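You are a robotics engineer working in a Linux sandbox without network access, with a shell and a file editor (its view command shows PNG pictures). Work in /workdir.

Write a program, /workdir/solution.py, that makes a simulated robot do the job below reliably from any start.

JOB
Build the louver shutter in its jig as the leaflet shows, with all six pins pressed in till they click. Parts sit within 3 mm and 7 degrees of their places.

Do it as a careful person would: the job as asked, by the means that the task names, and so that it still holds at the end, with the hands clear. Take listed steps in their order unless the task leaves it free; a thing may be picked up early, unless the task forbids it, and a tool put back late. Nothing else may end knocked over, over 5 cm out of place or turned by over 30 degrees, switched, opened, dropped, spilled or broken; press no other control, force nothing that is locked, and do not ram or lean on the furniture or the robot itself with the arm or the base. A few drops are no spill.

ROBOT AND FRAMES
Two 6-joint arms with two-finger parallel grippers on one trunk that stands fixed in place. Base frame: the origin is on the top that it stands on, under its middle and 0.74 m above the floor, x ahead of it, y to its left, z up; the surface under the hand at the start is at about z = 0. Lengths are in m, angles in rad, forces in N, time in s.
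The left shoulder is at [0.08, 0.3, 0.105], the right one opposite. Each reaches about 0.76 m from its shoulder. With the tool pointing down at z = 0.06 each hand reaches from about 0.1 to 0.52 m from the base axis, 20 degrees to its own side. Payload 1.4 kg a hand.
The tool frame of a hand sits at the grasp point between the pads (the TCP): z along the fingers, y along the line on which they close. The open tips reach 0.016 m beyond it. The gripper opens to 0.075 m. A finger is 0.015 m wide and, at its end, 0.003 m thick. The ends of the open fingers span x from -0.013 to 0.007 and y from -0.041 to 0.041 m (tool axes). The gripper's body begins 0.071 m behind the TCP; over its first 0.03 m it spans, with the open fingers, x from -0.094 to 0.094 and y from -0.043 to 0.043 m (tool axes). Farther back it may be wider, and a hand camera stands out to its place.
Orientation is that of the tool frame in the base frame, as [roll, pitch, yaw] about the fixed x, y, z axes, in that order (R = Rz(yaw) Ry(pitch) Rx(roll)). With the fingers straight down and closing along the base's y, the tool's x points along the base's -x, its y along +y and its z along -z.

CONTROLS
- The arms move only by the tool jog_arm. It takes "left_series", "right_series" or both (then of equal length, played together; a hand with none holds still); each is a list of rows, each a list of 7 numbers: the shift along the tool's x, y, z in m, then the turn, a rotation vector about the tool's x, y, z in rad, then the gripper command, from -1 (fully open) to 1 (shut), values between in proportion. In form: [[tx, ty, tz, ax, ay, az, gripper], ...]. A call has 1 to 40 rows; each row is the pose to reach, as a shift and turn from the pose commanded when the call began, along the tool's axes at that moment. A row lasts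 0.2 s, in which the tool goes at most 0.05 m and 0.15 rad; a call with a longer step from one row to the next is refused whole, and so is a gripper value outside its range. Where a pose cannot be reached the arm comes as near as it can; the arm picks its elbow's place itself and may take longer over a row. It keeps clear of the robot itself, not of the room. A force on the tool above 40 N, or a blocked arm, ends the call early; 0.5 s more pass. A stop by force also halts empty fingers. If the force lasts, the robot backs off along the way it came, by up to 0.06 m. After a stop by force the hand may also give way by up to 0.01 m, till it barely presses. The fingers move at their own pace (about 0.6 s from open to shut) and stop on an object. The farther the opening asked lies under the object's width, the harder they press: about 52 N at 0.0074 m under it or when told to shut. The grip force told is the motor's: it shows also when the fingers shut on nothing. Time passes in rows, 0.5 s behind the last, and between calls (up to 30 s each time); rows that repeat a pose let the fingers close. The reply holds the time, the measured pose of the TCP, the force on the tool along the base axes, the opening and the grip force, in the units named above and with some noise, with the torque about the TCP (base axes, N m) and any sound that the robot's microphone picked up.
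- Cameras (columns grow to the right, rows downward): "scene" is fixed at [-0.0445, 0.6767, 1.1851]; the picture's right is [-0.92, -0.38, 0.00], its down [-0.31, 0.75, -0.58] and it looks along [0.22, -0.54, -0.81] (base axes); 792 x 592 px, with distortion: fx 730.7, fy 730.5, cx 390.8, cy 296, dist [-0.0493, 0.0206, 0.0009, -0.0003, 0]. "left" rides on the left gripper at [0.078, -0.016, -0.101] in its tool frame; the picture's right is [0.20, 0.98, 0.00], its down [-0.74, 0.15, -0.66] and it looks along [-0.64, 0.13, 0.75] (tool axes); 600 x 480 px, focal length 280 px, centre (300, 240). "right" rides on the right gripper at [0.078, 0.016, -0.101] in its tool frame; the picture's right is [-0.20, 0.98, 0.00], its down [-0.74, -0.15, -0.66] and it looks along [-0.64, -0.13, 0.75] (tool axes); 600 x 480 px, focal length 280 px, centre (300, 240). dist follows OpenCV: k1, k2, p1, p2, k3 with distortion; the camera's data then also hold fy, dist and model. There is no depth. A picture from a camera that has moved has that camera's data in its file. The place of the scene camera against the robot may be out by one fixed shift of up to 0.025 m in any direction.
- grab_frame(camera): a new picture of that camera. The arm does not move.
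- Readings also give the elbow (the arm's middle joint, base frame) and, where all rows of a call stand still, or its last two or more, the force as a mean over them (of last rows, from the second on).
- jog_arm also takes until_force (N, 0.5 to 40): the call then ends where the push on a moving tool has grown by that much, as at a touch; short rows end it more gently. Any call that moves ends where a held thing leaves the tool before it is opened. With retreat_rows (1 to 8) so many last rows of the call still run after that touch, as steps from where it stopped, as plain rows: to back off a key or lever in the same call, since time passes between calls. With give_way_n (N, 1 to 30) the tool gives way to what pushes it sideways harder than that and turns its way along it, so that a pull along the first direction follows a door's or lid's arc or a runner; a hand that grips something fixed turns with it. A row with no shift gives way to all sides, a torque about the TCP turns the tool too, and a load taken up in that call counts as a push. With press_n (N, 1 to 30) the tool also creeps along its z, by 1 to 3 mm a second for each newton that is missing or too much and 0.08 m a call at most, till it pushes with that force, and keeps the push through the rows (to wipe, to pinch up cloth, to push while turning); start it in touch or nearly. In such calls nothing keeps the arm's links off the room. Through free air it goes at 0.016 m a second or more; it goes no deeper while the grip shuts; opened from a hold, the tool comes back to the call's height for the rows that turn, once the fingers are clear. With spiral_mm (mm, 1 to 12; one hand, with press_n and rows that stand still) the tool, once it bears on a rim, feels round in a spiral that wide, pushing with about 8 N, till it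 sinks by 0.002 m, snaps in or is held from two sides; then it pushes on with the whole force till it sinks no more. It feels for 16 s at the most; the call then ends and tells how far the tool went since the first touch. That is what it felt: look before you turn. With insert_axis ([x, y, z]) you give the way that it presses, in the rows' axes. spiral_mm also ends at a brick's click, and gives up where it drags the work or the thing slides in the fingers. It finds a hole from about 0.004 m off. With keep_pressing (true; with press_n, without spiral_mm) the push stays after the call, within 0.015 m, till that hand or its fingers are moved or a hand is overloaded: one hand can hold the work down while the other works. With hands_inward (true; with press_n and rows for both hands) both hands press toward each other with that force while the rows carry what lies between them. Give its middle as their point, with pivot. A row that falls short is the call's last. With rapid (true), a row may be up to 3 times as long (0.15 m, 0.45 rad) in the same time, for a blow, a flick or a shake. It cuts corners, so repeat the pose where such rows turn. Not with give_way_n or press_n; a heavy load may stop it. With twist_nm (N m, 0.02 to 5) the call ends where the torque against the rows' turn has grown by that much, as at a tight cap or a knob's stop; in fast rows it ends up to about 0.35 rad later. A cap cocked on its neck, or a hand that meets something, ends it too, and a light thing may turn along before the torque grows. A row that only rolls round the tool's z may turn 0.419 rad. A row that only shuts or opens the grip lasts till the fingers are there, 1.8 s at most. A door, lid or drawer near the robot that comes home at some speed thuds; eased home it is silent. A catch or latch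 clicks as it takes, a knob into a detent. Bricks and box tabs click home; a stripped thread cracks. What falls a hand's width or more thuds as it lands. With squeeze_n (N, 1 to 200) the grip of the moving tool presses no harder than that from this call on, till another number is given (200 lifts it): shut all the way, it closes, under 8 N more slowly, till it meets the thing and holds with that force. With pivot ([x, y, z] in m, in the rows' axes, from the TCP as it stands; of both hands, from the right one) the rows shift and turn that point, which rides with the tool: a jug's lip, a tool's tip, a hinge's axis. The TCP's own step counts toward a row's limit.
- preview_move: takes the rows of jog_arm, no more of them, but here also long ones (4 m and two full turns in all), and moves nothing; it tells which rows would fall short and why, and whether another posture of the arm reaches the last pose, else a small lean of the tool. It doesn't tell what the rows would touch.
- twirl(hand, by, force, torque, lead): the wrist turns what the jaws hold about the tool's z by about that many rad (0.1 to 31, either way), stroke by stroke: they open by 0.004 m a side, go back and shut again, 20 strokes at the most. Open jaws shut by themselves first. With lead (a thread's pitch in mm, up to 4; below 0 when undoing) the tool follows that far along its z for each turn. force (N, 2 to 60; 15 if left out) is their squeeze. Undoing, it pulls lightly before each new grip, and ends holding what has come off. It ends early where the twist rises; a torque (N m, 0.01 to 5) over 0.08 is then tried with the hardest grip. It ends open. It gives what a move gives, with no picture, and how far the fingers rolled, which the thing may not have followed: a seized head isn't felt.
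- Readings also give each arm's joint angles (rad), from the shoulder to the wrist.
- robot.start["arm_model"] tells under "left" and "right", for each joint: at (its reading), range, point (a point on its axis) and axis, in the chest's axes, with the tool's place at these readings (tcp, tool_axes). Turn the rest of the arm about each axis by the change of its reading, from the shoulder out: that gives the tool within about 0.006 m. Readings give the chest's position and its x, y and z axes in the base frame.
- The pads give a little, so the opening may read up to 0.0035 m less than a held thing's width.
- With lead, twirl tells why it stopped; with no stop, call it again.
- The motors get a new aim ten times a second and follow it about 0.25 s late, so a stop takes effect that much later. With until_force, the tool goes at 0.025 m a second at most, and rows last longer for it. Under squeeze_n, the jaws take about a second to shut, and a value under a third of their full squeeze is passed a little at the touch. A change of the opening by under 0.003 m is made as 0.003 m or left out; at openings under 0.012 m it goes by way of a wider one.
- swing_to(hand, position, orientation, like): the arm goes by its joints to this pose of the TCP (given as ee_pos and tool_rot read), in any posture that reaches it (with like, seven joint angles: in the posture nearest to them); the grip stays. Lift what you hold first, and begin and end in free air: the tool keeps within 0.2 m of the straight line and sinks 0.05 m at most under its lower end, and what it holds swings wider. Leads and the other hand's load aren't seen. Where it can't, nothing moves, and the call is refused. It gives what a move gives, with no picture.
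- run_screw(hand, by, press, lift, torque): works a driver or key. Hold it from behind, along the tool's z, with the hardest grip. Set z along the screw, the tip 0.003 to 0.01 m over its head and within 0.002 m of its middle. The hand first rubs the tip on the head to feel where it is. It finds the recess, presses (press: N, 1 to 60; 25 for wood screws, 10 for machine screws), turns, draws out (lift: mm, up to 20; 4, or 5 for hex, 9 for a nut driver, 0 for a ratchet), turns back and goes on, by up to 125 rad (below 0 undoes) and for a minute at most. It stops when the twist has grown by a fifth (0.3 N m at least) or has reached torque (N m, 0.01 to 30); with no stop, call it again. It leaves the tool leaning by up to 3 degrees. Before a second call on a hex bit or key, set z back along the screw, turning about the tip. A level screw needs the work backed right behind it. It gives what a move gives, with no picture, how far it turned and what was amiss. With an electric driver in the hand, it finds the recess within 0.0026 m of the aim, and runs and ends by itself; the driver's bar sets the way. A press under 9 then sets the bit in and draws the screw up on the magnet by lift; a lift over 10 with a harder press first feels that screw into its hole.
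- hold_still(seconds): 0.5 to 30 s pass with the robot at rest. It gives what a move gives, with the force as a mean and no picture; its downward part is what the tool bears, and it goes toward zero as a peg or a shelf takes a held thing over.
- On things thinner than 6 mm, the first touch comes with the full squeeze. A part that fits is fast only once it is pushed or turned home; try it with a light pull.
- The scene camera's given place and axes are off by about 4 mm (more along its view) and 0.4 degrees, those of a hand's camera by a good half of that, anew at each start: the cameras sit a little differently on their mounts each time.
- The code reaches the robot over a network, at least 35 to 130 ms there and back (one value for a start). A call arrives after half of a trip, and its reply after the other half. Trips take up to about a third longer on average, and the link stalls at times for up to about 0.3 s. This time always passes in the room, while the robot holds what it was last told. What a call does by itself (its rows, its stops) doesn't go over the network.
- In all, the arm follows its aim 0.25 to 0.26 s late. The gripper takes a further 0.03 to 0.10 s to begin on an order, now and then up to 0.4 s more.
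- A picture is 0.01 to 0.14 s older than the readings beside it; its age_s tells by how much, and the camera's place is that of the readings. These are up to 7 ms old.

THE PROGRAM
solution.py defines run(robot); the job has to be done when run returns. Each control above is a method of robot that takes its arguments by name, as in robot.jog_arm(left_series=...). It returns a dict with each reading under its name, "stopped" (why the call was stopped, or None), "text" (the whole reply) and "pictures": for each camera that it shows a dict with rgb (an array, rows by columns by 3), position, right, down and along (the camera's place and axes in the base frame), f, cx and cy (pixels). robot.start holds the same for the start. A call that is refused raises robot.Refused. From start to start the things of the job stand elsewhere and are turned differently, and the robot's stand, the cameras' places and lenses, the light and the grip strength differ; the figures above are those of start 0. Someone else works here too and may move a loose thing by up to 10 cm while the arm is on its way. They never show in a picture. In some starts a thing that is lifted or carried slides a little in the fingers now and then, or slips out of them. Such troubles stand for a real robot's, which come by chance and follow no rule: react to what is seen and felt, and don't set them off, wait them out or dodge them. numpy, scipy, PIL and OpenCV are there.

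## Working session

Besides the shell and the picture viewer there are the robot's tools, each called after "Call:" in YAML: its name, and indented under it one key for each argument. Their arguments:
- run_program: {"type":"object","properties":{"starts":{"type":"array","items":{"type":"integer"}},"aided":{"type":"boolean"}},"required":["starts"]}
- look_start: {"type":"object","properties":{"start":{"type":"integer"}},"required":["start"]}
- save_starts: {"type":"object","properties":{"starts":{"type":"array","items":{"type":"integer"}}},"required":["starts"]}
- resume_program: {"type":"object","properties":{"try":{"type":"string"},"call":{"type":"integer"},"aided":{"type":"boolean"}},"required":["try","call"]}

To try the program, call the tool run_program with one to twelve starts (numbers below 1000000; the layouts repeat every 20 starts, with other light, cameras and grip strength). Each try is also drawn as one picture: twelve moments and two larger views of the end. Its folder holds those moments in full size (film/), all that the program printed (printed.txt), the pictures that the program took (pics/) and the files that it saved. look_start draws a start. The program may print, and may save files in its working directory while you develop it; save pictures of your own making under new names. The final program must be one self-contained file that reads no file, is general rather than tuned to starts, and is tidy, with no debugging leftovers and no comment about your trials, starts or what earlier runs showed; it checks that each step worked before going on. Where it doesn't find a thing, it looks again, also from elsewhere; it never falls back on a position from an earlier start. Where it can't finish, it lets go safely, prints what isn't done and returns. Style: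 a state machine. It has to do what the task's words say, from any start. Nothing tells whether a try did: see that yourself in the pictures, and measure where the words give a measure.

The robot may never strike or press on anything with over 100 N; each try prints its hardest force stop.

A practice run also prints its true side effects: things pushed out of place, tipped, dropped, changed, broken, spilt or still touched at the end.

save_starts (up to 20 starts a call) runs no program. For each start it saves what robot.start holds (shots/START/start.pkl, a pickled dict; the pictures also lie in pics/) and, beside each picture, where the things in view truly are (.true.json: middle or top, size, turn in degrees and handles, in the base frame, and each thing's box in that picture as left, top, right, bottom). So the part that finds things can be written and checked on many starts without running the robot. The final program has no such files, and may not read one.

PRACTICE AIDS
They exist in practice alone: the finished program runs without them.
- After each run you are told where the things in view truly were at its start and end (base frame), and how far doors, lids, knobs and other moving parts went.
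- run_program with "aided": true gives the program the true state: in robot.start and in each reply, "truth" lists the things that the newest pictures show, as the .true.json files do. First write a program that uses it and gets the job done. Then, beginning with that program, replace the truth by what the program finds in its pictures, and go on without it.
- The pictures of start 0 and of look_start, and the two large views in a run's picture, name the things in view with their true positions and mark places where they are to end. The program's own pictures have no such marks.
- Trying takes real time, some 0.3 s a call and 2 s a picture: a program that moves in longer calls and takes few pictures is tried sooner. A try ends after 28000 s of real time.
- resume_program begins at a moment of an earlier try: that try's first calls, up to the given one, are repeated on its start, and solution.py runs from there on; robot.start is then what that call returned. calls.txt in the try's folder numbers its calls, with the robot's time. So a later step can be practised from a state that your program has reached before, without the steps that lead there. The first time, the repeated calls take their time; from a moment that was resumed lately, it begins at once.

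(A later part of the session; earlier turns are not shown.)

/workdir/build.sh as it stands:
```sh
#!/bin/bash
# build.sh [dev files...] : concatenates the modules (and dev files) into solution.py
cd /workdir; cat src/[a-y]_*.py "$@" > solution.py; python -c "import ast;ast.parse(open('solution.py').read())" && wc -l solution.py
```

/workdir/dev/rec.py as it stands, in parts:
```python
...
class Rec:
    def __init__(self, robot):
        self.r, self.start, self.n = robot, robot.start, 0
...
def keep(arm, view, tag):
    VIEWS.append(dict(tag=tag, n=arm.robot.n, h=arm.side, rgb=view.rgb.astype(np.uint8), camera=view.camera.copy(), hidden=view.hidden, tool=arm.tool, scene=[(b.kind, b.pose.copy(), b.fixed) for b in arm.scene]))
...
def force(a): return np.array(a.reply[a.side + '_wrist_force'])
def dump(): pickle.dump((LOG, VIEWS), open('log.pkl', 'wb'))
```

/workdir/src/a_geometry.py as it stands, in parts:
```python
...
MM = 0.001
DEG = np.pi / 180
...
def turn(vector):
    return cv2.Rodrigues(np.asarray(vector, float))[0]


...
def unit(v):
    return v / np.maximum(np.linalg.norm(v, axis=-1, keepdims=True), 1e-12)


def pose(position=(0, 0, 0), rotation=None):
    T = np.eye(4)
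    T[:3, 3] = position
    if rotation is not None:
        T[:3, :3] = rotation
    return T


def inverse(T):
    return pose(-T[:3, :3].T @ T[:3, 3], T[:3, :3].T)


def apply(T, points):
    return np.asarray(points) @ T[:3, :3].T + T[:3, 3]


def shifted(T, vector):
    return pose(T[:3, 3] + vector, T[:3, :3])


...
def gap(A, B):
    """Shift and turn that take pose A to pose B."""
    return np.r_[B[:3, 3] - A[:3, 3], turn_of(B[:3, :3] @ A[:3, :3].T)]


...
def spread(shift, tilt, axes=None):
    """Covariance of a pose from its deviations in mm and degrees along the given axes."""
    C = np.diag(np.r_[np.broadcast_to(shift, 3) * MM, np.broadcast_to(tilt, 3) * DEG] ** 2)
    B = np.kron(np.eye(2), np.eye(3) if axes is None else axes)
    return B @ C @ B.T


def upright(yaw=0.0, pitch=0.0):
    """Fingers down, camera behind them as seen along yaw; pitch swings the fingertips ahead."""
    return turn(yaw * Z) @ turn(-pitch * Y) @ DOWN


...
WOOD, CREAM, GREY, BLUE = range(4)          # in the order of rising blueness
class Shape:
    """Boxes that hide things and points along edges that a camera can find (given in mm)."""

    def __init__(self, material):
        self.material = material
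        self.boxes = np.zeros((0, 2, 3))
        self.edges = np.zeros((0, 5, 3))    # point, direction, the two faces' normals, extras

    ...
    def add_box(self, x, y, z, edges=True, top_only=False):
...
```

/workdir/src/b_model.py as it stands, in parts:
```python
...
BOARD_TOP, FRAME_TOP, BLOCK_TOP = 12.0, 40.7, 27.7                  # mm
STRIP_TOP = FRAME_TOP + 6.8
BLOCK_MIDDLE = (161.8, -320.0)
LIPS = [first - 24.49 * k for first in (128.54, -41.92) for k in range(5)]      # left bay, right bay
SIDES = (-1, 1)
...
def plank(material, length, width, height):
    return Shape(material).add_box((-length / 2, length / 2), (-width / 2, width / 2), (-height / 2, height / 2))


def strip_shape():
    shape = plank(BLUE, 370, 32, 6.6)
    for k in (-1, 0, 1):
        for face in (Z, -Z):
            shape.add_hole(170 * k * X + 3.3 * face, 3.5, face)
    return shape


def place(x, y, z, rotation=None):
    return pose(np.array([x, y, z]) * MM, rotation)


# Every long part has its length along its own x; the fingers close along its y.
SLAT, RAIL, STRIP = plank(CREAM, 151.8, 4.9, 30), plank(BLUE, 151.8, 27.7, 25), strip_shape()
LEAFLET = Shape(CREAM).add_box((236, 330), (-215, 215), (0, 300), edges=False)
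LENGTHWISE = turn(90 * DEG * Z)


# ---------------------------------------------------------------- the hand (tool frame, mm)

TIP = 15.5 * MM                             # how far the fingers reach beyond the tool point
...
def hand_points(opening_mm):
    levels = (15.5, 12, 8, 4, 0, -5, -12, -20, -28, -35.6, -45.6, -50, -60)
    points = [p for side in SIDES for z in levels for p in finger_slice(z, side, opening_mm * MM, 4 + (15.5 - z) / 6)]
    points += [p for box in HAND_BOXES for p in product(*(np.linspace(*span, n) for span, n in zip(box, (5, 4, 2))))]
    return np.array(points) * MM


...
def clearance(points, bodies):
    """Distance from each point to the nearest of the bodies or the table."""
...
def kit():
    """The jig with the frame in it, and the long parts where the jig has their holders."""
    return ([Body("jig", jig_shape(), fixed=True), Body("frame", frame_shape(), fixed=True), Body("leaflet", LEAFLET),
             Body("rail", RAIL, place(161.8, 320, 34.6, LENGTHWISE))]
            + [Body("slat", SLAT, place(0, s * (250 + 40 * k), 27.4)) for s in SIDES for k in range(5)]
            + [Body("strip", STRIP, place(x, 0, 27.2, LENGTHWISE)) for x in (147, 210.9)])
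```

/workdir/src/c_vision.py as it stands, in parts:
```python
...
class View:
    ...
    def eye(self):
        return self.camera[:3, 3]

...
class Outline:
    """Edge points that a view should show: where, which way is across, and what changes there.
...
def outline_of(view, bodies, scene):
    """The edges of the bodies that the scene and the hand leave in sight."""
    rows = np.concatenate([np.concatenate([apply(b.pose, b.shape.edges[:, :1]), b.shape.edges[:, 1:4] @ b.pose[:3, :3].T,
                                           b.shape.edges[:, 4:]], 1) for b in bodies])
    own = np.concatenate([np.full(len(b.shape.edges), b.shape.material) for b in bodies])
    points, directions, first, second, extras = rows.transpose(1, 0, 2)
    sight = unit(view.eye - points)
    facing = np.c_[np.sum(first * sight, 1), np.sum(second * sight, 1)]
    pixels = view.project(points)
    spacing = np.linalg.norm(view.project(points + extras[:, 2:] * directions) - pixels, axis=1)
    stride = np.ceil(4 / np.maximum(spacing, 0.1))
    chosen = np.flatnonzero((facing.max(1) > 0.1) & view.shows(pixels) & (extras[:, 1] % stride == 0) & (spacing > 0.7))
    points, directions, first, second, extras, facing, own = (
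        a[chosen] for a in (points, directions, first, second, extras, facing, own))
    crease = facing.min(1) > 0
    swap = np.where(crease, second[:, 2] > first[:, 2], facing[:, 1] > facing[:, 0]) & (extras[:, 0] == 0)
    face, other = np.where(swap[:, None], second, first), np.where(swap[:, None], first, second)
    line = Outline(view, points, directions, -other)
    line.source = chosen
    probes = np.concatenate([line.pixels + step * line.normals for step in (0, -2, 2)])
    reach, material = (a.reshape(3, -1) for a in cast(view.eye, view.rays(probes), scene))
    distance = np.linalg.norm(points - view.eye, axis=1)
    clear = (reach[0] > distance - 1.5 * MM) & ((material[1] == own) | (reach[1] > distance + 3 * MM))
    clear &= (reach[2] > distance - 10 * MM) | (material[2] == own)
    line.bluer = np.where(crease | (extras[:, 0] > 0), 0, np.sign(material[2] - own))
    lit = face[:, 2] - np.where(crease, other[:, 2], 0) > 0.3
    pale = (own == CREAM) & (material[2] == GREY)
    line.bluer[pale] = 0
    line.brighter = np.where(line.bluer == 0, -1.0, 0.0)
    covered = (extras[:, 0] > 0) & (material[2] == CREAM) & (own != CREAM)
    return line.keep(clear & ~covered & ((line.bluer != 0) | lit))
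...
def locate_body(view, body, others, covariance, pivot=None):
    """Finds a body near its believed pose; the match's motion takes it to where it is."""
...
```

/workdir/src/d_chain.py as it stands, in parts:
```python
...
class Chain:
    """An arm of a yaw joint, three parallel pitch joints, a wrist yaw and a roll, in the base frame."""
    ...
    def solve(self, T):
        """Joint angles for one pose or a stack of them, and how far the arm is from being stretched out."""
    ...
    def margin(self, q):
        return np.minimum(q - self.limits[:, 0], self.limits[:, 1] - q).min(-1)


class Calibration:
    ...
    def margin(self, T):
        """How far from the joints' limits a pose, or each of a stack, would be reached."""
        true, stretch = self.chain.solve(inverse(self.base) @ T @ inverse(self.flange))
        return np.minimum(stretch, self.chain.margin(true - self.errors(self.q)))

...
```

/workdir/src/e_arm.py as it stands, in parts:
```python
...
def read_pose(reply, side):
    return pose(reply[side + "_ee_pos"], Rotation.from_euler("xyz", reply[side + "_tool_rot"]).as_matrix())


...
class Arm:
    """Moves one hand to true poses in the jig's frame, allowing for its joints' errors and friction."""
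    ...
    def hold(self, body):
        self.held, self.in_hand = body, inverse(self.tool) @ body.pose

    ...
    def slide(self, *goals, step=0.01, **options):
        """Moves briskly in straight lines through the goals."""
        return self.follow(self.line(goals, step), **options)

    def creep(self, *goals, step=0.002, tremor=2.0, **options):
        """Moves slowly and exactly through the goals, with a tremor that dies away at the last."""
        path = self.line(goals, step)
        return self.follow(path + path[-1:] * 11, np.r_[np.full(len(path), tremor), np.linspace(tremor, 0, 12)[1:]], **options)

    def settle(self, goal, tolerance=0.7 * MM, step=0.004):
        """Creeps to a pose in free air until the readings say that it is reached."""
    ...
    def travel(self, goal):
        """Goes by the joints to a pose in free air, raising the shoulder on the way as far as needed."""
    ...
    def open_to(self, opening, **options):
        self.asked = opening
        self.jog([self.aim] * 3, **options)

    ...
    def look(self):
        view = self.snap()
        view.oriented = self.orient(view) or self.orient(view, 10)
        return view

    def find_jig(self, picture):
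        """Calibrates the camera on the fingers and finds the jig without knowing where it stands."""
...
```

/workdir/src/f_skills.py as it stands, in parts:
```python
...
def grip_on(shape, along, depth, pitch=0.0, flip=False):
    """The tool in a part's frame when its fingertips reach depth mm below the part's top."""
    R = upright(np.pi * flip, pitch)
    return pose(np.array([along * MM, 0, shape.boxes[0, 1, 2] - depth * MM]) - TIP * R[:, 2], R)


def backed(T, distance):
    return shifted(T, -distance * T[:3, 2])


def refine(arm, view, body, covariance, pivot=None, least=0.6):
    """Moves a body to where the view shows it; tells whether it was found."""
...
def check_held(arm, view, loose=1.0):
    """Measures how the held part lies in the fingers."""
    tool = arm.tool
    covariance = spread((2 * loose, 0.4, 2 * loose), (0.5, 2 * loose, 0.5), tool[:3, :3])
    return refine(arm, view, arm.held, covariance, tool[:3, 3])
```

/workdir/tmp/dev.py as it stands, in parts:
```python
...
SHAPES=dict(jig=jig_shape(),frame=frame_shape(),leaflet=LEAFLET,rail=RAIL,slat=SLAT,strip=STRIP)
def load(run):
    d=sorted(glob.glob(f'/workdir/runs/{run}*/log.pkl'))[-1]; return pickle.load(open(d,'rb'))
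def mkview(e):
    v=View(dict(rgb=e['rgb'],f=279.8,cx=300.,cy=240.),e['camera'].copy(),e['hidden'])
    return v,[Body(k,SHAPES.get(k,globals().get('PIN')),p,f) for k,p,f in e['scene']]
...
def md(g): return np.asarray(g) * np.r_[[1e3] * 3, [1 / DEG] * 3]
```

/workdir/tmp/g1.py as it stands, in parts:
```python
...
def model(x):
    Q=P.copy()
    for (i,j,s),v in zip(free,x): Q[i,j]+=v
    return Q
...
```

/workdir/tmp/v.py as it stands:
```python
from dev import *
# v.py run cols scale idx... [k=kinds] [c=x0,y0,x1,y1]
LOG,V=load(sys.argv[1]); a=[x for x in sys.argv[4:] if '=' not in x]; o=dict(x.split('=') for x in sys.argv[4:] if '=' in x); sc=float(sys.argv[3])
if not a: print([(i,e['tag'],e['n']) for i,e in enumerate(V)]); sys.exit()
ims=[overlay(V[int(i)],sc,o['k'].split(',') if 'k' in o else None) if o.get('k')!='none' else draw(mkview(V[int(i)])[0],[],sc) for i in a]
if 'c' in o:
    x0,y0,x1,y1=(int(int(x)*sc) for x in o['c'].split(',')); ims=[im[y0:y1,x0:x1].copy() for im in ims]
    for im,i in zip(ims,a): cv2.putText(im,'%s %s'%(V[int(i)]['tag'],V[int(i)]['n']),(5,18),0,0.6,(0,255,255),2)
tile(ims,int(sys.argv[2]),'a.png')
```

View /workdir/tmp/b.png

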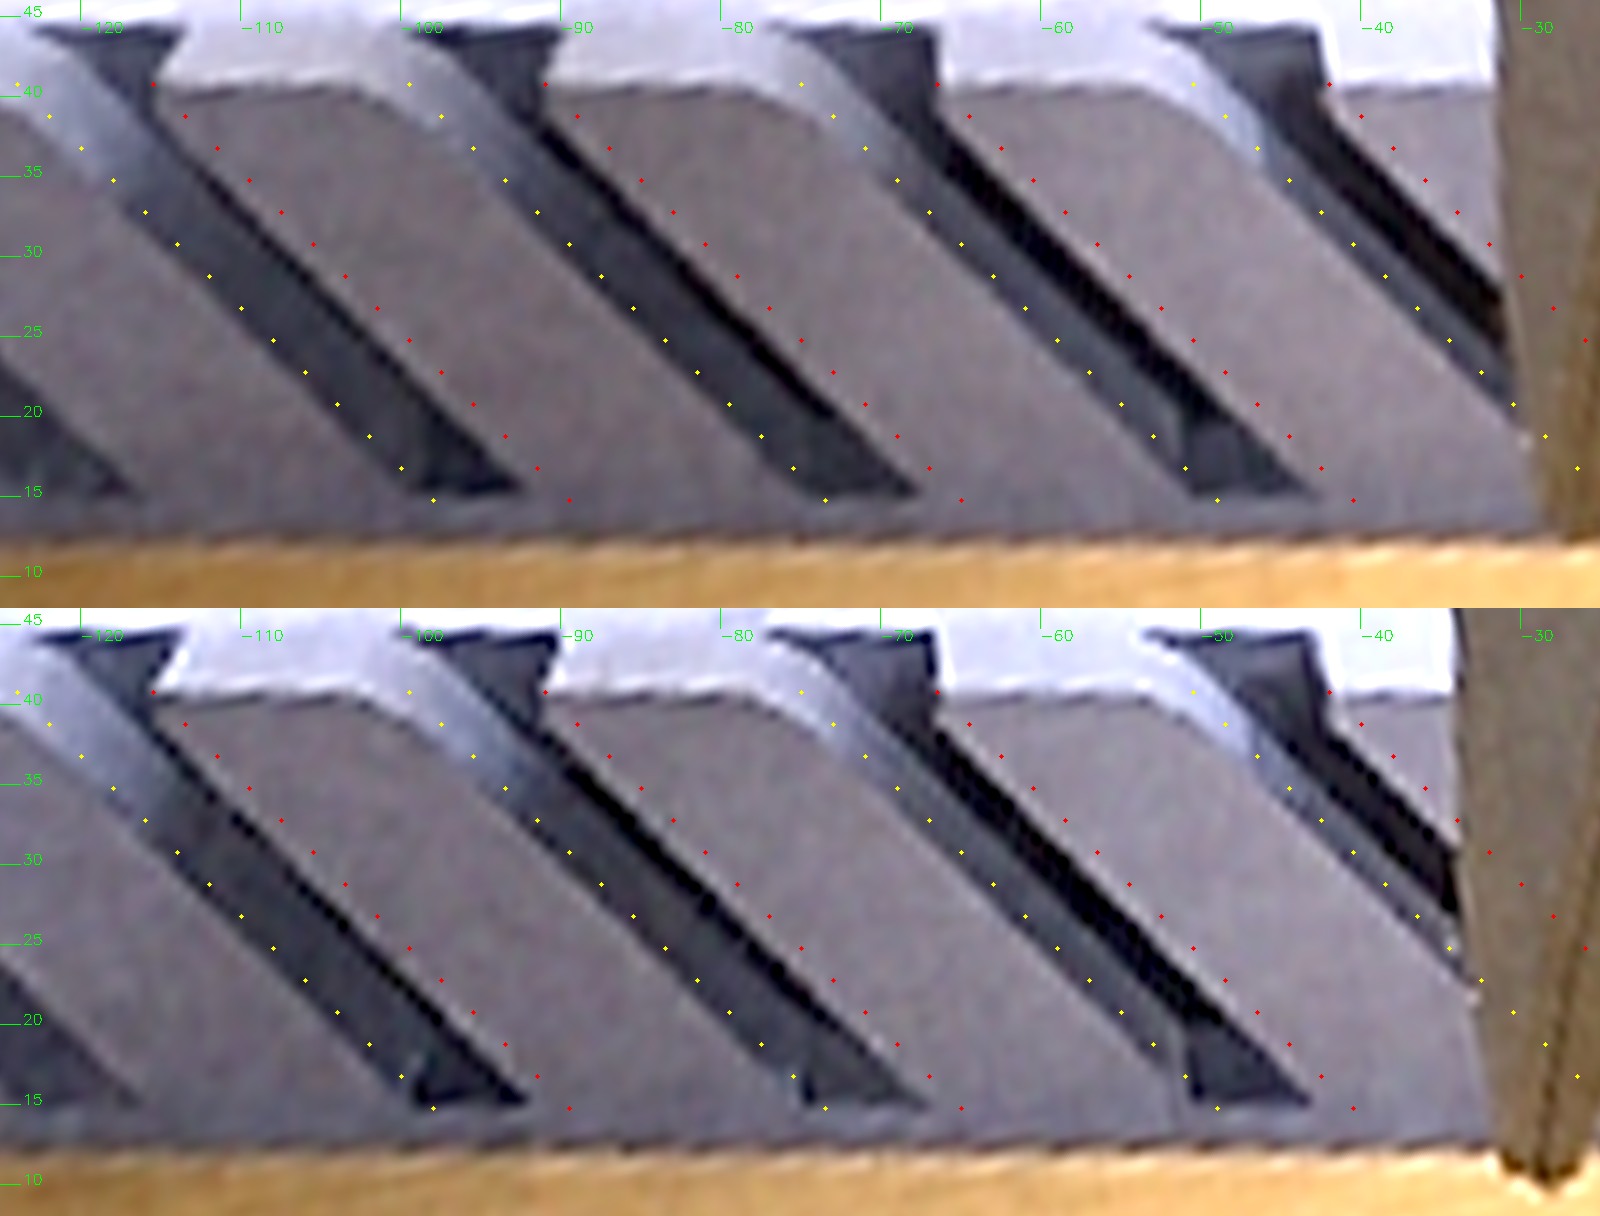

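```bash
cd /workdir; python - <<'E'
p='src/a_geometry.py'; s=open(p).read()
s=s.replace('''    def __init__(self, material):
        self.material = material
''','''    def __init__(self, material, rounding=0.0):
        self.material, self.rounding = material, rounding * MM
''')
open(p,'w').write(s)
p='src/c_vision.py'; s=open(p).read()
s=s.replace('''    own = np.concatenate([np.full(len(b.shape.edges), b.shape.material) for b in bodies])
''','''    own, rounding = np.repeat([(b.shape.material, b.shape.rounding) for b in bodies], [len(b.shape.edges) for b in bodies], 0).T
''')
s=s.replace('''    line = Outline(view, points, directions, -other)
''','''    across = unit(np.cross(directions, sight[chosen]))
    bulge = np.where(crease[:, None], unit(first + second), across * np.sign(np.sum(across * (first + second), 1, keepdims=True)))
    points = points + (rounding[chosen] * (extras[:, 0] == 0))[:, None] * (bulge - first - second)
    line = Outline(view, points, directions, -other)
''')
s=s.replace("clear = (reach[0] > distance - 1.5 * MM)","clear = (reach[0] > distance - 2.5 * MM)")
open(p,'w').write(s)
p='src/b_model.py'; s=open(p).read()
s=s.replace("return Shape(material).add_box((-length","return Shape(material, 1.0).add_box((-length").replace("plank(BLUE, 370, 32, 6.6)","plank(BLUE, 370, 32, 7)").replace("3.3 * face","3.5 * face")
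s=s.replace("plank(CREAM, 151.8, 4.9, 30), plank(BLUE, 151.8, 27.7, 25)","plank(CREAM, 152, 5, 31), plank(BLUE, 152, 28, 26)")
s=s.replace("place(161.8, 320, 34.6,","place(162, 320, 34.8,").replace("k), 27.4))","k), 27.5))").replace("(x, 0, 27.2,","(x, 0, 27.4,").replace("(147, 210.9)","(147, 211)")
s=s.replace('''LENGTHWISE = turn(90 * DEG * Z)
''','''LENGTHWISE = turn(90 * DEG * Z)
RAIL_SEAT = place(0, 0, 27.9)
SLAT_SEATS = [place(0, lip + 7.3, 27.4, turn(45 * DEG * X)) for lip in LIPS]
STRIP_SEATS = [place(84 * s, 0, FRAME_TOP + 3.5, LENGTHWISE) for s in SIDES]
''')
s=s.replace("STRIP_TOP = FRAME_TOP + 6.8","STRIP_TOP = FRAME_TOP + 7")
open(p,'w').write(s)
E
cat > tmp/r1.py <<'E'
from dev import *
# best rounding per part from the recorded views
V=load('009_start0')[1]+load('009_start10')[1]
for kind,tags in (('rail',('hover','held','end')),('slat',('hover','held')),('strip',('hover','end','held2'))):
    for r in (0,0.6,1.0,1.4,2.0):
        SHAPES[kind].rounding=r*MM; out=[]
        for e in V:
            if e['tag'] not in tags: continue
            v,S=mkview(e)
            for b in S:
                if b.kind!=kind: continue
                m=locate_body(v,b,[o for o in S if o is not b],spread(1,0.7))
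                if m.count>40: out.append(np.r_[m.weight.mean(),md(gap(b.pose,m.motion@b.pose))[2],e['tag']==tags[0]])
        out=np.array(out); print(kind,r,len(out),out[:,0].mean().round(3),out[out[:,2]>0,1].mean().round(2))
E
cd tmp; python r1.py; cd ..
cat > dev/t_slat.py <<'E'

def do_rail(a, scene):
    rail = scene[3]
    G = max((grip_on(RAIL, -15 * (-1) ** f, 13, 0, f) for f in (0, 1)), key=lambda G: a.model.margin(backed(rail.pose @ G, 0.03)))
    flip = G[0, 0] > 0
    a.asked = 0.05
    a.travel(backed(rail.pose @ G, 0.03)); v = a.look(); refine(a, v, rail, spread((2, 2, 0.3), (0.2, 0.2, 1.5)))
    a.creep(rail.pose @ G, step=0.004); a.open_to(0); a.hold(rail)
    a.slide(shifted(a.tool, 0.04 * Z)); check_held(a, a.look())
    seat = RAIL_SEAT @ pose(rotation=turn(np.pi * flip * Z))
    def goal(dz): return shifted(seat, dz * MM * Z) @ inverse(a.in_hand)
    a.travel(goal(45)); check_held(a, a.look(), 0.5); a.settle(goal(30)); a.look()
    a.creep(goal(29), goal(-2), step=0.0015, strained=True)
    a.open_to(0.045); a.held = None; a.slide(shifted(a.tool, 0.05 * Z)); v = a.look()
    print('rail', refine(a, v, rail, spread(2, 1)), md(gap(seat, rail.pose)))
    a.travel(pose([-0.04, 0.42, 0.14], upright(0.5)))

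def run(robot):
    robot = Rec(robot); scene = kit(); arms = {h: Arm(robot, h, scene) for h in ('left', 'right')}
    try:
        for h, a in arms.items(): a.find_jig(robot.start['pictures'][h])
        do_rail(arms['left'], scene)
        a = arms['right']
        for slat, seat in zip(scene[4:9], [SLAT_SEATS[k] for k in (0, 1, 4, 8, 9)]):
            G = grip_on(SLAT, -15, 9); a.asked = 0.022
            a.travel(backed(slat.pose @ G, 0.026)); v = a.look(); old = slat.pose
            print('found', refine(a, v, slat, spread((2, 0.7, 0.3), (2, 0.2, 0.5))), md(gap(old, slat.pose))); keep(a, v, 'hover')
            a.creep(slat.pose @ G, step=0.004); a.open_to(0); print(' grip', a.opening, md(gap(a.tool, slat.pose @ G))); a.hold(slat)
            a.slide(shifted(a.tool, 0.04 * Z)); v = a.look(); old = a.in_hand; print(' held', check_held(a, v), md(gap(old, a.in_hand))); keep(a, v, 'held')
            def goal(d): return seat @ place(0, 0, d) @ inverse(a.in_hand)
            a.travel(goal(65)); v = a.look(); old = a.in_hand; print(' held', check_held(a, v, 0.5), md(gap(old, a.in_hand))); keep(a, v, 'held2')
            a.settle(goal(42)); v = a.look(); old = a.in_hand; print(' held', check_held(a, v, 0.3), md(gap(old, a.in_hand)), 'off', md(gap(np.eye(4), inverse(seat) @ slat.pose))); keep(a, v, 'mouth')
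            d = next(d for d in range(2, 30) if clearance(apply(goal(d), hand_points(11)), a.others).min() > 0.0005)
            a.creep(goal(40), goal(d), step=0.0015, strained=True); r = md(gap(np.eye(4), inverse(seat) @ slat.pose)); v = a.look(); old = a.in_hand
            print(' in', d, r, 'F', force(a), 'seen', md(gap(np.eye(4), inverse(seat) @ slat.pose)), check_held(a, v, 0.5), md(gap(old, a.in_hand))); keep(a, v, 'in')
            a.open_to(0.012); a.held = None; a.creep(backed(a.tool, 0.015), step=0.004); a.asked = 0.03; a.slide(shifted(a.tool, 0.03 * Z)); v = a.look()
            slat.pose = seat @ place(0, 0, d / 2)
            print(' end', refine(a, v, slat, spread((1, 0.5, 8), (2, 2, 0.5), seat[:3, :3])), md(gap(np.eye(4), inverse(seat) @ slat.pose))); keep(a, v, 'end')
    finally:
        dump()
E
./build.sh dev/rec.py dev/t_slat.py; cd tmp; python fake.py 0 | tail -3
```

```text
rail 0 6 0.647 -0.14
rail 0.6 6 0.662 0.44
rail 1.0 6 0.633 0.72
rail 1.4 6 0.623 1.16
rail 2.0 6 0.568 0.3
slat 0 18 0.521 -0.58
slat 0.6 17 0.645 -0.53
slat 1.0 17 0.661 -0.43
slat 1.4 17 0.63 -0.35
slat 2.0 16 0.519 -0.26
strip 0 5 0.749 nan
strip 0.6 5 0.772 nan
strip 1.0 5 0.757 nan
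strip 1.4 5 0.718 nan
strip 2.0 5 0.613 nan
993 solution.py
 held False [0. 0. 0. 0. 0. 0.] off [ 0.02  0.01 42.03 -0.   -0.   -0.  ]
 in 27 [ 0.02  0.01 27.03 -0.   -0.   -0.  ] F [ 0.6 -0.4  0.4] seen [ 0.02  0.01 27.03 -0.   -0.   -0.  ] False [0. 0. 0. 0. 0. 0.]
 end False [ 0.   0.  13.5  0.   0.   0. ]/workdir/tmp/r1.py:14: RuntimeWarning: Mean of empty slice.
  out=np.array(out); print(kind,r,len(out),out[:,0].mean().round(3),out[out[:,2]>0,1].mean().round(2))
numpy/_core/_methods.py:144: RuntimeWarning: invalid value encountered in scalar divide
  ret = ret.dtype.type(ret / rcount)
```

```bash
cd /workdir; sed -i 's/Shape(material, 1.0)/Shape(material, 0.7)/' src/b_model.py; python - <<'E'
p='dev/t_slat.py'; s=open(p).read()
s=s.replace("grip_on(SLAT, -15, 9)","grip_on(SLAT, -15, 6.5 if seat is SLAT_SEATS[9] else 9)").replace("hand_points(11)","hand_points(5)")
s=s.replace("a.open_to(0.012); a.held = None; a.creep(backed(a.tool, 0.015), step=0.004)","a.asked = 0.012; a.held = None; T = shifted(a.tool, seat[:3, 1] * 0.003); a.creep(T, backed(T, 0.015), step=0.0015)")
open(p,'w').write(s)
E
./build.sh dev/rec.py dev/t_slat.py
```

```text
993 solution.py
```

Call:
run_program:
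  starts: [6]

```text
start 6: the program ran to its end; ended at 246 s after 100 calls; force stops 1, the hardest at 40 N; side effects: none; picture: runs/010_start6/film.png
truly, at the start (base frame, m): louver slat middle [0.284, 0.345, 0.028], turned -90.0 degrees; louver slat middle [0.284, 0.385, 0.028], turned -90.0 degrees; louver slat middle [0.284, 0.425, 0.028], turned -90.0 degrees; louver slat middle [0.284, 0.465, 0.028], turned -90.0 degrees; louver slat middle [0.284, 0.505, 0.028], turned -90.0 degrees; louver slat middle [0.284, -0.155, 0.028], turned -90.0 degrees; louver slat middle [0.284, -0.195, 0.028], turned -90.0 degrees; louver slat middle [0.284, -0.235, 0.028], turned -90.0 degrees; louver slat middle [0.284, -0.275, 0.028], turned -90.0 degrees; louver slat middle [0.284, -0.315, 0.028], turned -90.0 degrees; middle rail middle [0.446, 0.415, 0.035], turned 0.0 degrees; cover strip middle [0.431, 0.095, 0.028], turned -90.0 degrees; cover strip middle [0.495, 0.095, 0.028], turned -90.0 degrees; strip pin middle [0.421, -0.395, 0.007], turned 153.0 degrees; strip pin middle [0.511, -0.316, 0.019], turned 173.0 degrees; strip pin middle [0.358, -0.349, 0.019], turned 154.0 degrees
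truly, at the end (base frame, m): louver slat middle [0.284, 0.345, 0.028], turned -90.0 degrees; louver slat middle [0.284, 0.385, 0.028], turned -90.0 degrees; louver slat middle [0.284, 0.425, 0.028], turned -90.0 degrees; louver slat middle [0.284, 0.465, 0.028], turned -90.0 degrees; louver slat middle [0.284, 0.505, 0.028], turned -90.0 degrees; louver slat middle [0.283, 0.234, 0.027], turned -90.0 degrees; louver slat middle [0.283, 0.198, 0.04], turned -92.0 degrees; louver slat middle [0.282, 0.125, 0.04], turned -92.0 degrees; louver slat middle [0.281, -0.02, 0.038], turned -92.0 degrees; louver slat middle [0.282, -0.046, 0.04], turned -92.0 degrees; middle rail middle [0.283, 0.097, 0.028], turned 90.0 degrees; cover strip middle [0.431, 0.095, 0.028], turned -90.0 degrees; cover strip middle [0.495, 0.095, 0.028], turned -90.0 degrees; strip pin middle [0.315, -0.344, 0.02], turned 62.0 degrees; strip pin middle [0.255, -0.339, 0.019], turned 152.0 degrees; strip pin middle [0.539, -0.252, 0.013], turned 123.0 degrees
.2 ]
found True [-1.25 -0.06  0.02 -0.54 -0.02  0.04]
 grip 0.0039 [-0.28 -0.15  0.15  0.12 -0.13 -0.05]
 held True [-1.78  0.21  0.72 -0.09 -0.57  0.16]
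 held True [-0.26  0.39  0.31 -0.09 -0.24  0.15]
 held True [ 0.1   0.15  0.08  0.04  0.07 -0.14] off [-0.72 -1.15 42.28 -0.14  0.06 -0.01]
  stopped 28 stopped in row 29 (right hand): the force on the tool passed its limit at 40 N (the readings are from after the stop); the commanded pose is now the measured one
 in 2 [-3.75  6.61 26.48  0.88  3.64 -0.61] F [4.5 1.9 4.2] seen [-1.81  5.49 27.91  0.93  3.35 -0.66] True [ 0.58  0.14  0.27 -0.03 -0.12  0.21]
 end False [0. 0. 1. 0. 0. 0.]
found True [ 0.13 -0.32 -0.    0.61  0.   -0.05]
 grip 0.0037 [ 1.02  2.04 -4.62  0.32 -0.25  0.13]
 held True [-0.5  -0.71 -2.26  0.21  0.45 -0.45]
 held True [-0.04  0.21  0.21 -0.06 -0.34  0.37]
 held True [-0.13 -0.03 -0.04 -0.   -0.08  0.03] off [-0.49 -1.96 41.83 -0.32 -0.03 -0.09]
 in 2 [-2.46  3.36 14.3   0.48  1.96 -1.02] F [  4.8 -22.5  20.7] seen [ 1.74  4.42 19.35  1.02  1.71 -1.27] False [0. 0. 0. 0. 0. 0.]
 end True [-0.7  -0.11  7.43  3.05  3.58  0.94]
found True [ 0.18 -0.33 -0.   -0.7   0.   -0.08]
 grip 0.0037 [-2.86  0.75 -4.38  0.33  0.55  0.32]
 held True [-0.18 -0.31 -0.54  0.   -1.22  0.03]
 held True [ 0.11 -0.23 -0.19  0.03  0.06  0.11]
 held True [ 0.19  0.53  0.22 -0.11  0.05  0.25] off [ 0.77  1.87 42.02  0.3   0.04 -0.29]
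 in 2 [-3.01  2.82 13.25  0.56  1.73 -1.02] F [  7.  -17.8  19.7] seen [ 0.45  3.38 16.46  1.09  1.55 -1.29] True [ 0.94 -0.26 -0.09  0.18  0.68 -0.8 ]
 end True [ 0.08 -0.04  7.78  2.37  3.73  0.75]
found True [ 0.11  0.07 -0.02  0.12  0.01 -0.04]
 grip 0.0037 [-2.86  0.72 -3.8   0.2   0.7   0.14]
 held True [ 0.16 -0.25 -0.27 -0.01 -0.82 -0.09]
 held True [-0.    0.43  0.45 -0.07 -0.02  0.29]
 held True [ 0.14  0.15  0.06 -0.04  0.04 -0.08] off [ 2.03  1.86 42.42  0.17 -0.29  0.25]
 in 2 [-2.59  3.48 10.62  1.25  1.17 -1.14] F [  3.2 -24.4  20.7] seen [-0.49  3.27 13.48  1.61  0.79 -1.44] False [0. 0. 0. 0. 0. 0.]
 end True [0.37 0.05 4.76 2.91 4.98 1.04]
found True [ 0.    0.11 -0.02  0.04  0.01 -0.04]
 grip 0.0039 [-2.78  0.7  -0.7   0.02  0.53  0.67]
 held True [-1.31 -0.17  0.04  0.01 -0.84  0.15]
 held False [0. 0. 0. 0. 0. 0.]
 held False [0. 0. 0. 0. 0. 0.] off [ 0.43 -0.   42.76  0.01 -0.01 -0.09]
 in 21 [-1.18  2.85 22.27  0.83  0.17 -0.51] F [0.6 0.2 2.2] seen [-0.44  2.93 22.34  0.87  0.15 -0.62] False [0. 0. 0. 0. 0. 0.]
 end True [0.   0.09 9.35 2.4  2.83 0.75]
```

```bash
cd /workdir/tmp; head -3 ../runs/010_start6/printed.txt; python v.py 010 1 1; python v.py 010 2 1.8 3 4 9 10 c=60,120,540,480
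cat > h1.py <<'E'
from dev import *
np.set_printoptions(precision=1,suppress=True,linewidth=220)
LOG,V=load(sys.argv[1]); s=int(glob.glob(f'../runs/{sys.argv[1]}*')[-1].split('start')[1]); st=pickle.load(open(f'../shots/{s%20}/start.pkl','rb'))
h=sys.argv[2]; c=Chain(st['arm_model'][h],pose(st['chest position'])); aim=read_pose(st,h)
for e in LOG:
    if e[0]!='call' or h+'_series' not in e[3]: continue
    rows=e[3][h+'_series']; aim=aim@pose(rows[-1][:3],turn(rows[-1][3:6])); T=read_pose(e[4],h)
    if e[4]['stopped']: aim=T
    f=lambda v:' '.join('%6.1f'%x for x in np.clip(v*1e3,-999,999))
    if int(sys.argv[3])<=e[1]<=int(sys.argv[4]): print(e[1],'%2d'%len(rows),'err',f(gap(aim,T)),'| lag',f(c.solve(aim)[0]-c.solve(T)[0]),'| F',e[4][h+'_wrist_force'],e[4][h+'_opening'],'S' if e[4]['stopped'] else '')
E
python h1.py 010 right 17 52
```

```text
rail True [ 0.14  0.29 -1.88 -0.21 -0.26 -0.2 ]
found True [-1.25 -0.06  0.02 -0.54 -0.02  0.04]
 grip 0.0039 [-0.28 -0.15  0.15  0.12 -0.13 -0.05]
[(0, 'hover', 17), (1, 'held', 21), (2, 'held2', 23), (3, 'mouth', 27), (4, 'in', 29), (5, 'end', 32), (6, 'hover', 34), (7, 'held', 38), (8, 'held2', 40), (9, 'mouth', 44), (10, 'in', 46), (11, 'end', 49), (12, 'hover', 51), (13, 'held', 55), (14, 'held2', 57), (15, 'mouth', 61), (16, 'in', 63), (17, 'end', 66), (18, 'hover', 68), (19, 'held', 72), (20, 'held2', 74), (21, 'mouth', 78), (22, 'in', 80), (23, 'end', 83), (24, 'hover', 85), (25, 'held', 89), (26, 'held2', 91), (27, 'mouth', 95), (28, 'in', 97), (29, 'end', 100)]
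18 18 err   -0.1   -0.1   -0.3   -2.1    2.2    0.8 | lag   -0.3   -2.4    1.2   -1.7   -0.6    0.5 | F [-2.4, -0.8, -0.5] 0.0217 
19  3 err    0.3    0.2   -0.2   -2.1    2.2    0.8 | lag   -0.4   -4.1    3.5   -2.3   -0.6    0.4 | F [-0.8, 0.6, 0.8] 0.0039 
20  5 err    2.6    0.0   -4.4    0.1   -5.0   -1.0 | lag    3.4   -6.9   -9.6   20.8   -2.4    2.4 | F [0.2, -0.4, -2.9] 0.0039 
22 15 err   -2.0   -3.1    0.4  -17.0   -9.6    1.9 | lag   -4.0   10.4   -1.0  -22.3  -14.6   10.8 | F [-3.0, -3.8, 0.0] 0.0039 
24 18 err    0.2   -0.5   -1.6   -3.7   -2.3   -0.4 | lag   -0.2   -1.3   -2.0    0.5   -3.3    2.4 | F [-0.9, -2.1, -0.4] 0.0039 
25 12 err   -1.2   -0.5   -3.0   -5.4    4.0    2.4 | lag   -1.2   -3.9   -2.9   -0.2    1.1    0.7 | F [1.4, 0.8, 0.2] 0.0039 
26 12 err   -1.2   -1.9   -2.5   -5.4    5.1   -0.7 | lag    0.3    1.8  -10.1    1.4    0.7   -1.2 | F [-2.2, -2.0, -0.7] 0.0039 
28 39 err    0.0    0.0    0.0    0.0    0.0    0.0 | lag    0.0    0.0    0.0    0.0    0.0    0.0 | F [4.5, 1.9, 4.2] 0.0039 S
30 24 err   -1.3   -2.2   -2.9  -15.7    2.6   -4.5 | lag   -1.9    2.1   -5.2  -11.1   -9.2   -0.6 | F [-0.9, -0.5, -1.2] 0.0118 
31  4 err    1.5    0.7   -2.8   -3.9    0.9    0.1 | lag    1.5  -10.1    7.2   -2.0   -0.1    2.4 | F [-0.3, 1.0, -1.8] 0.0298 
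33 18 err    0.4    1.2    6.2    0.6   -7.1   -8.0 | lag   -4.0    7.8   18.4  -19.6   -2.8  -11.9 | F [-0.6, 0.5, 2.5] 0.0219 
35 20 err   -2.3   -3.8    3.0  -18.8    5.8   -7.5 | lag    1.3    5.7    5.8  -24.4  -15.2   -5.7 | F [-0.5, 0.2, -1.2] 0.0219 
36  3 err   -1.9   -1.3    3.4   -2.6    6.1   -2.9 | lag    2.0    6.4    6.7  -19.7   -0.0   -0.9 | F [-1.7, -0.3, 0.3] 0.0037 
37  4 err    0.3    0.4    1.0    1.3   -5.1   -2.6 | lag   -1.1    3.8    1.1    0.4   -0.9   -3.6 | F [0.6, 0.3, -1.7] 0.0037 
39 16 err   -0.6   -6.2   -3.4  -34.1   -7.9   -4.2 | lag   -0.5    8.4   -1.9  -35.4  -23.1   15.1 | F [-1.4, -2.7, 0.1] 0.0037 
41 18 err    0.0   -2.1   -0.6  -12.8   -0.3   -1.4 | lag    0.5    2.0    3.5  -17.7   -6.3    4.7 | F [0.0, 0.3, 1.7] 0.0037 
42 12 err   -0.7   -2.0   -0.8  -13.8   -2.6   -1.3 | lag   -1.5    3.6    1.3  -16.8   -9.2    5.2 | F [-1.4, -2.6, -1.2] 0.0037 
43 12 err    0.0   -2.6   -1.8  -14.6    1.1   -2.3 | lag    1.2    1.5    0.7  -16.6   -6.2    4.6 | F [2.5, 2.4, -0.2] 0.0037 
45 39 err   -1.3   -9.1    9.9   -5.7   35.3   11.9 | lag   17.6   26.0    2.5  -54.4   39.4    4.2 | F [4.8, -22.5, 20.7] 0.0037 
47 24 err    1.6   -1.6   -0.3  -13.0   -5.7   -8.0 | lag    0.7    2.8    4.3  -15.8  -13.9    3.1 | F [0.1, -1.1, 0.1] 0.0117 
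48  4 err    1.5   -0.3   -4.2   -6.9   -2.3   -2.0 | lag    1.3   -7.3   -1.2    2.6   -4.8    3.8 | F [-0.9, 0.7, -1.2] 0.0297 
50 19 err    2.1    1.7    4.9   -3.7   -7.7  -11.4 | lag   -6.4    0.6   20.1  -14.5   -6.6  -17.4 | F [-0.7, 0.0, 0.9] 0.0217 
52 19 err   -0.9   -2.0    4.4  -14.2    2.0   -3.2 | lag   -1.5    5.1   12.9  -24.0  -13.2   -4.2 | F [-1.7, -0.6, -0.9] 0.0217 
```

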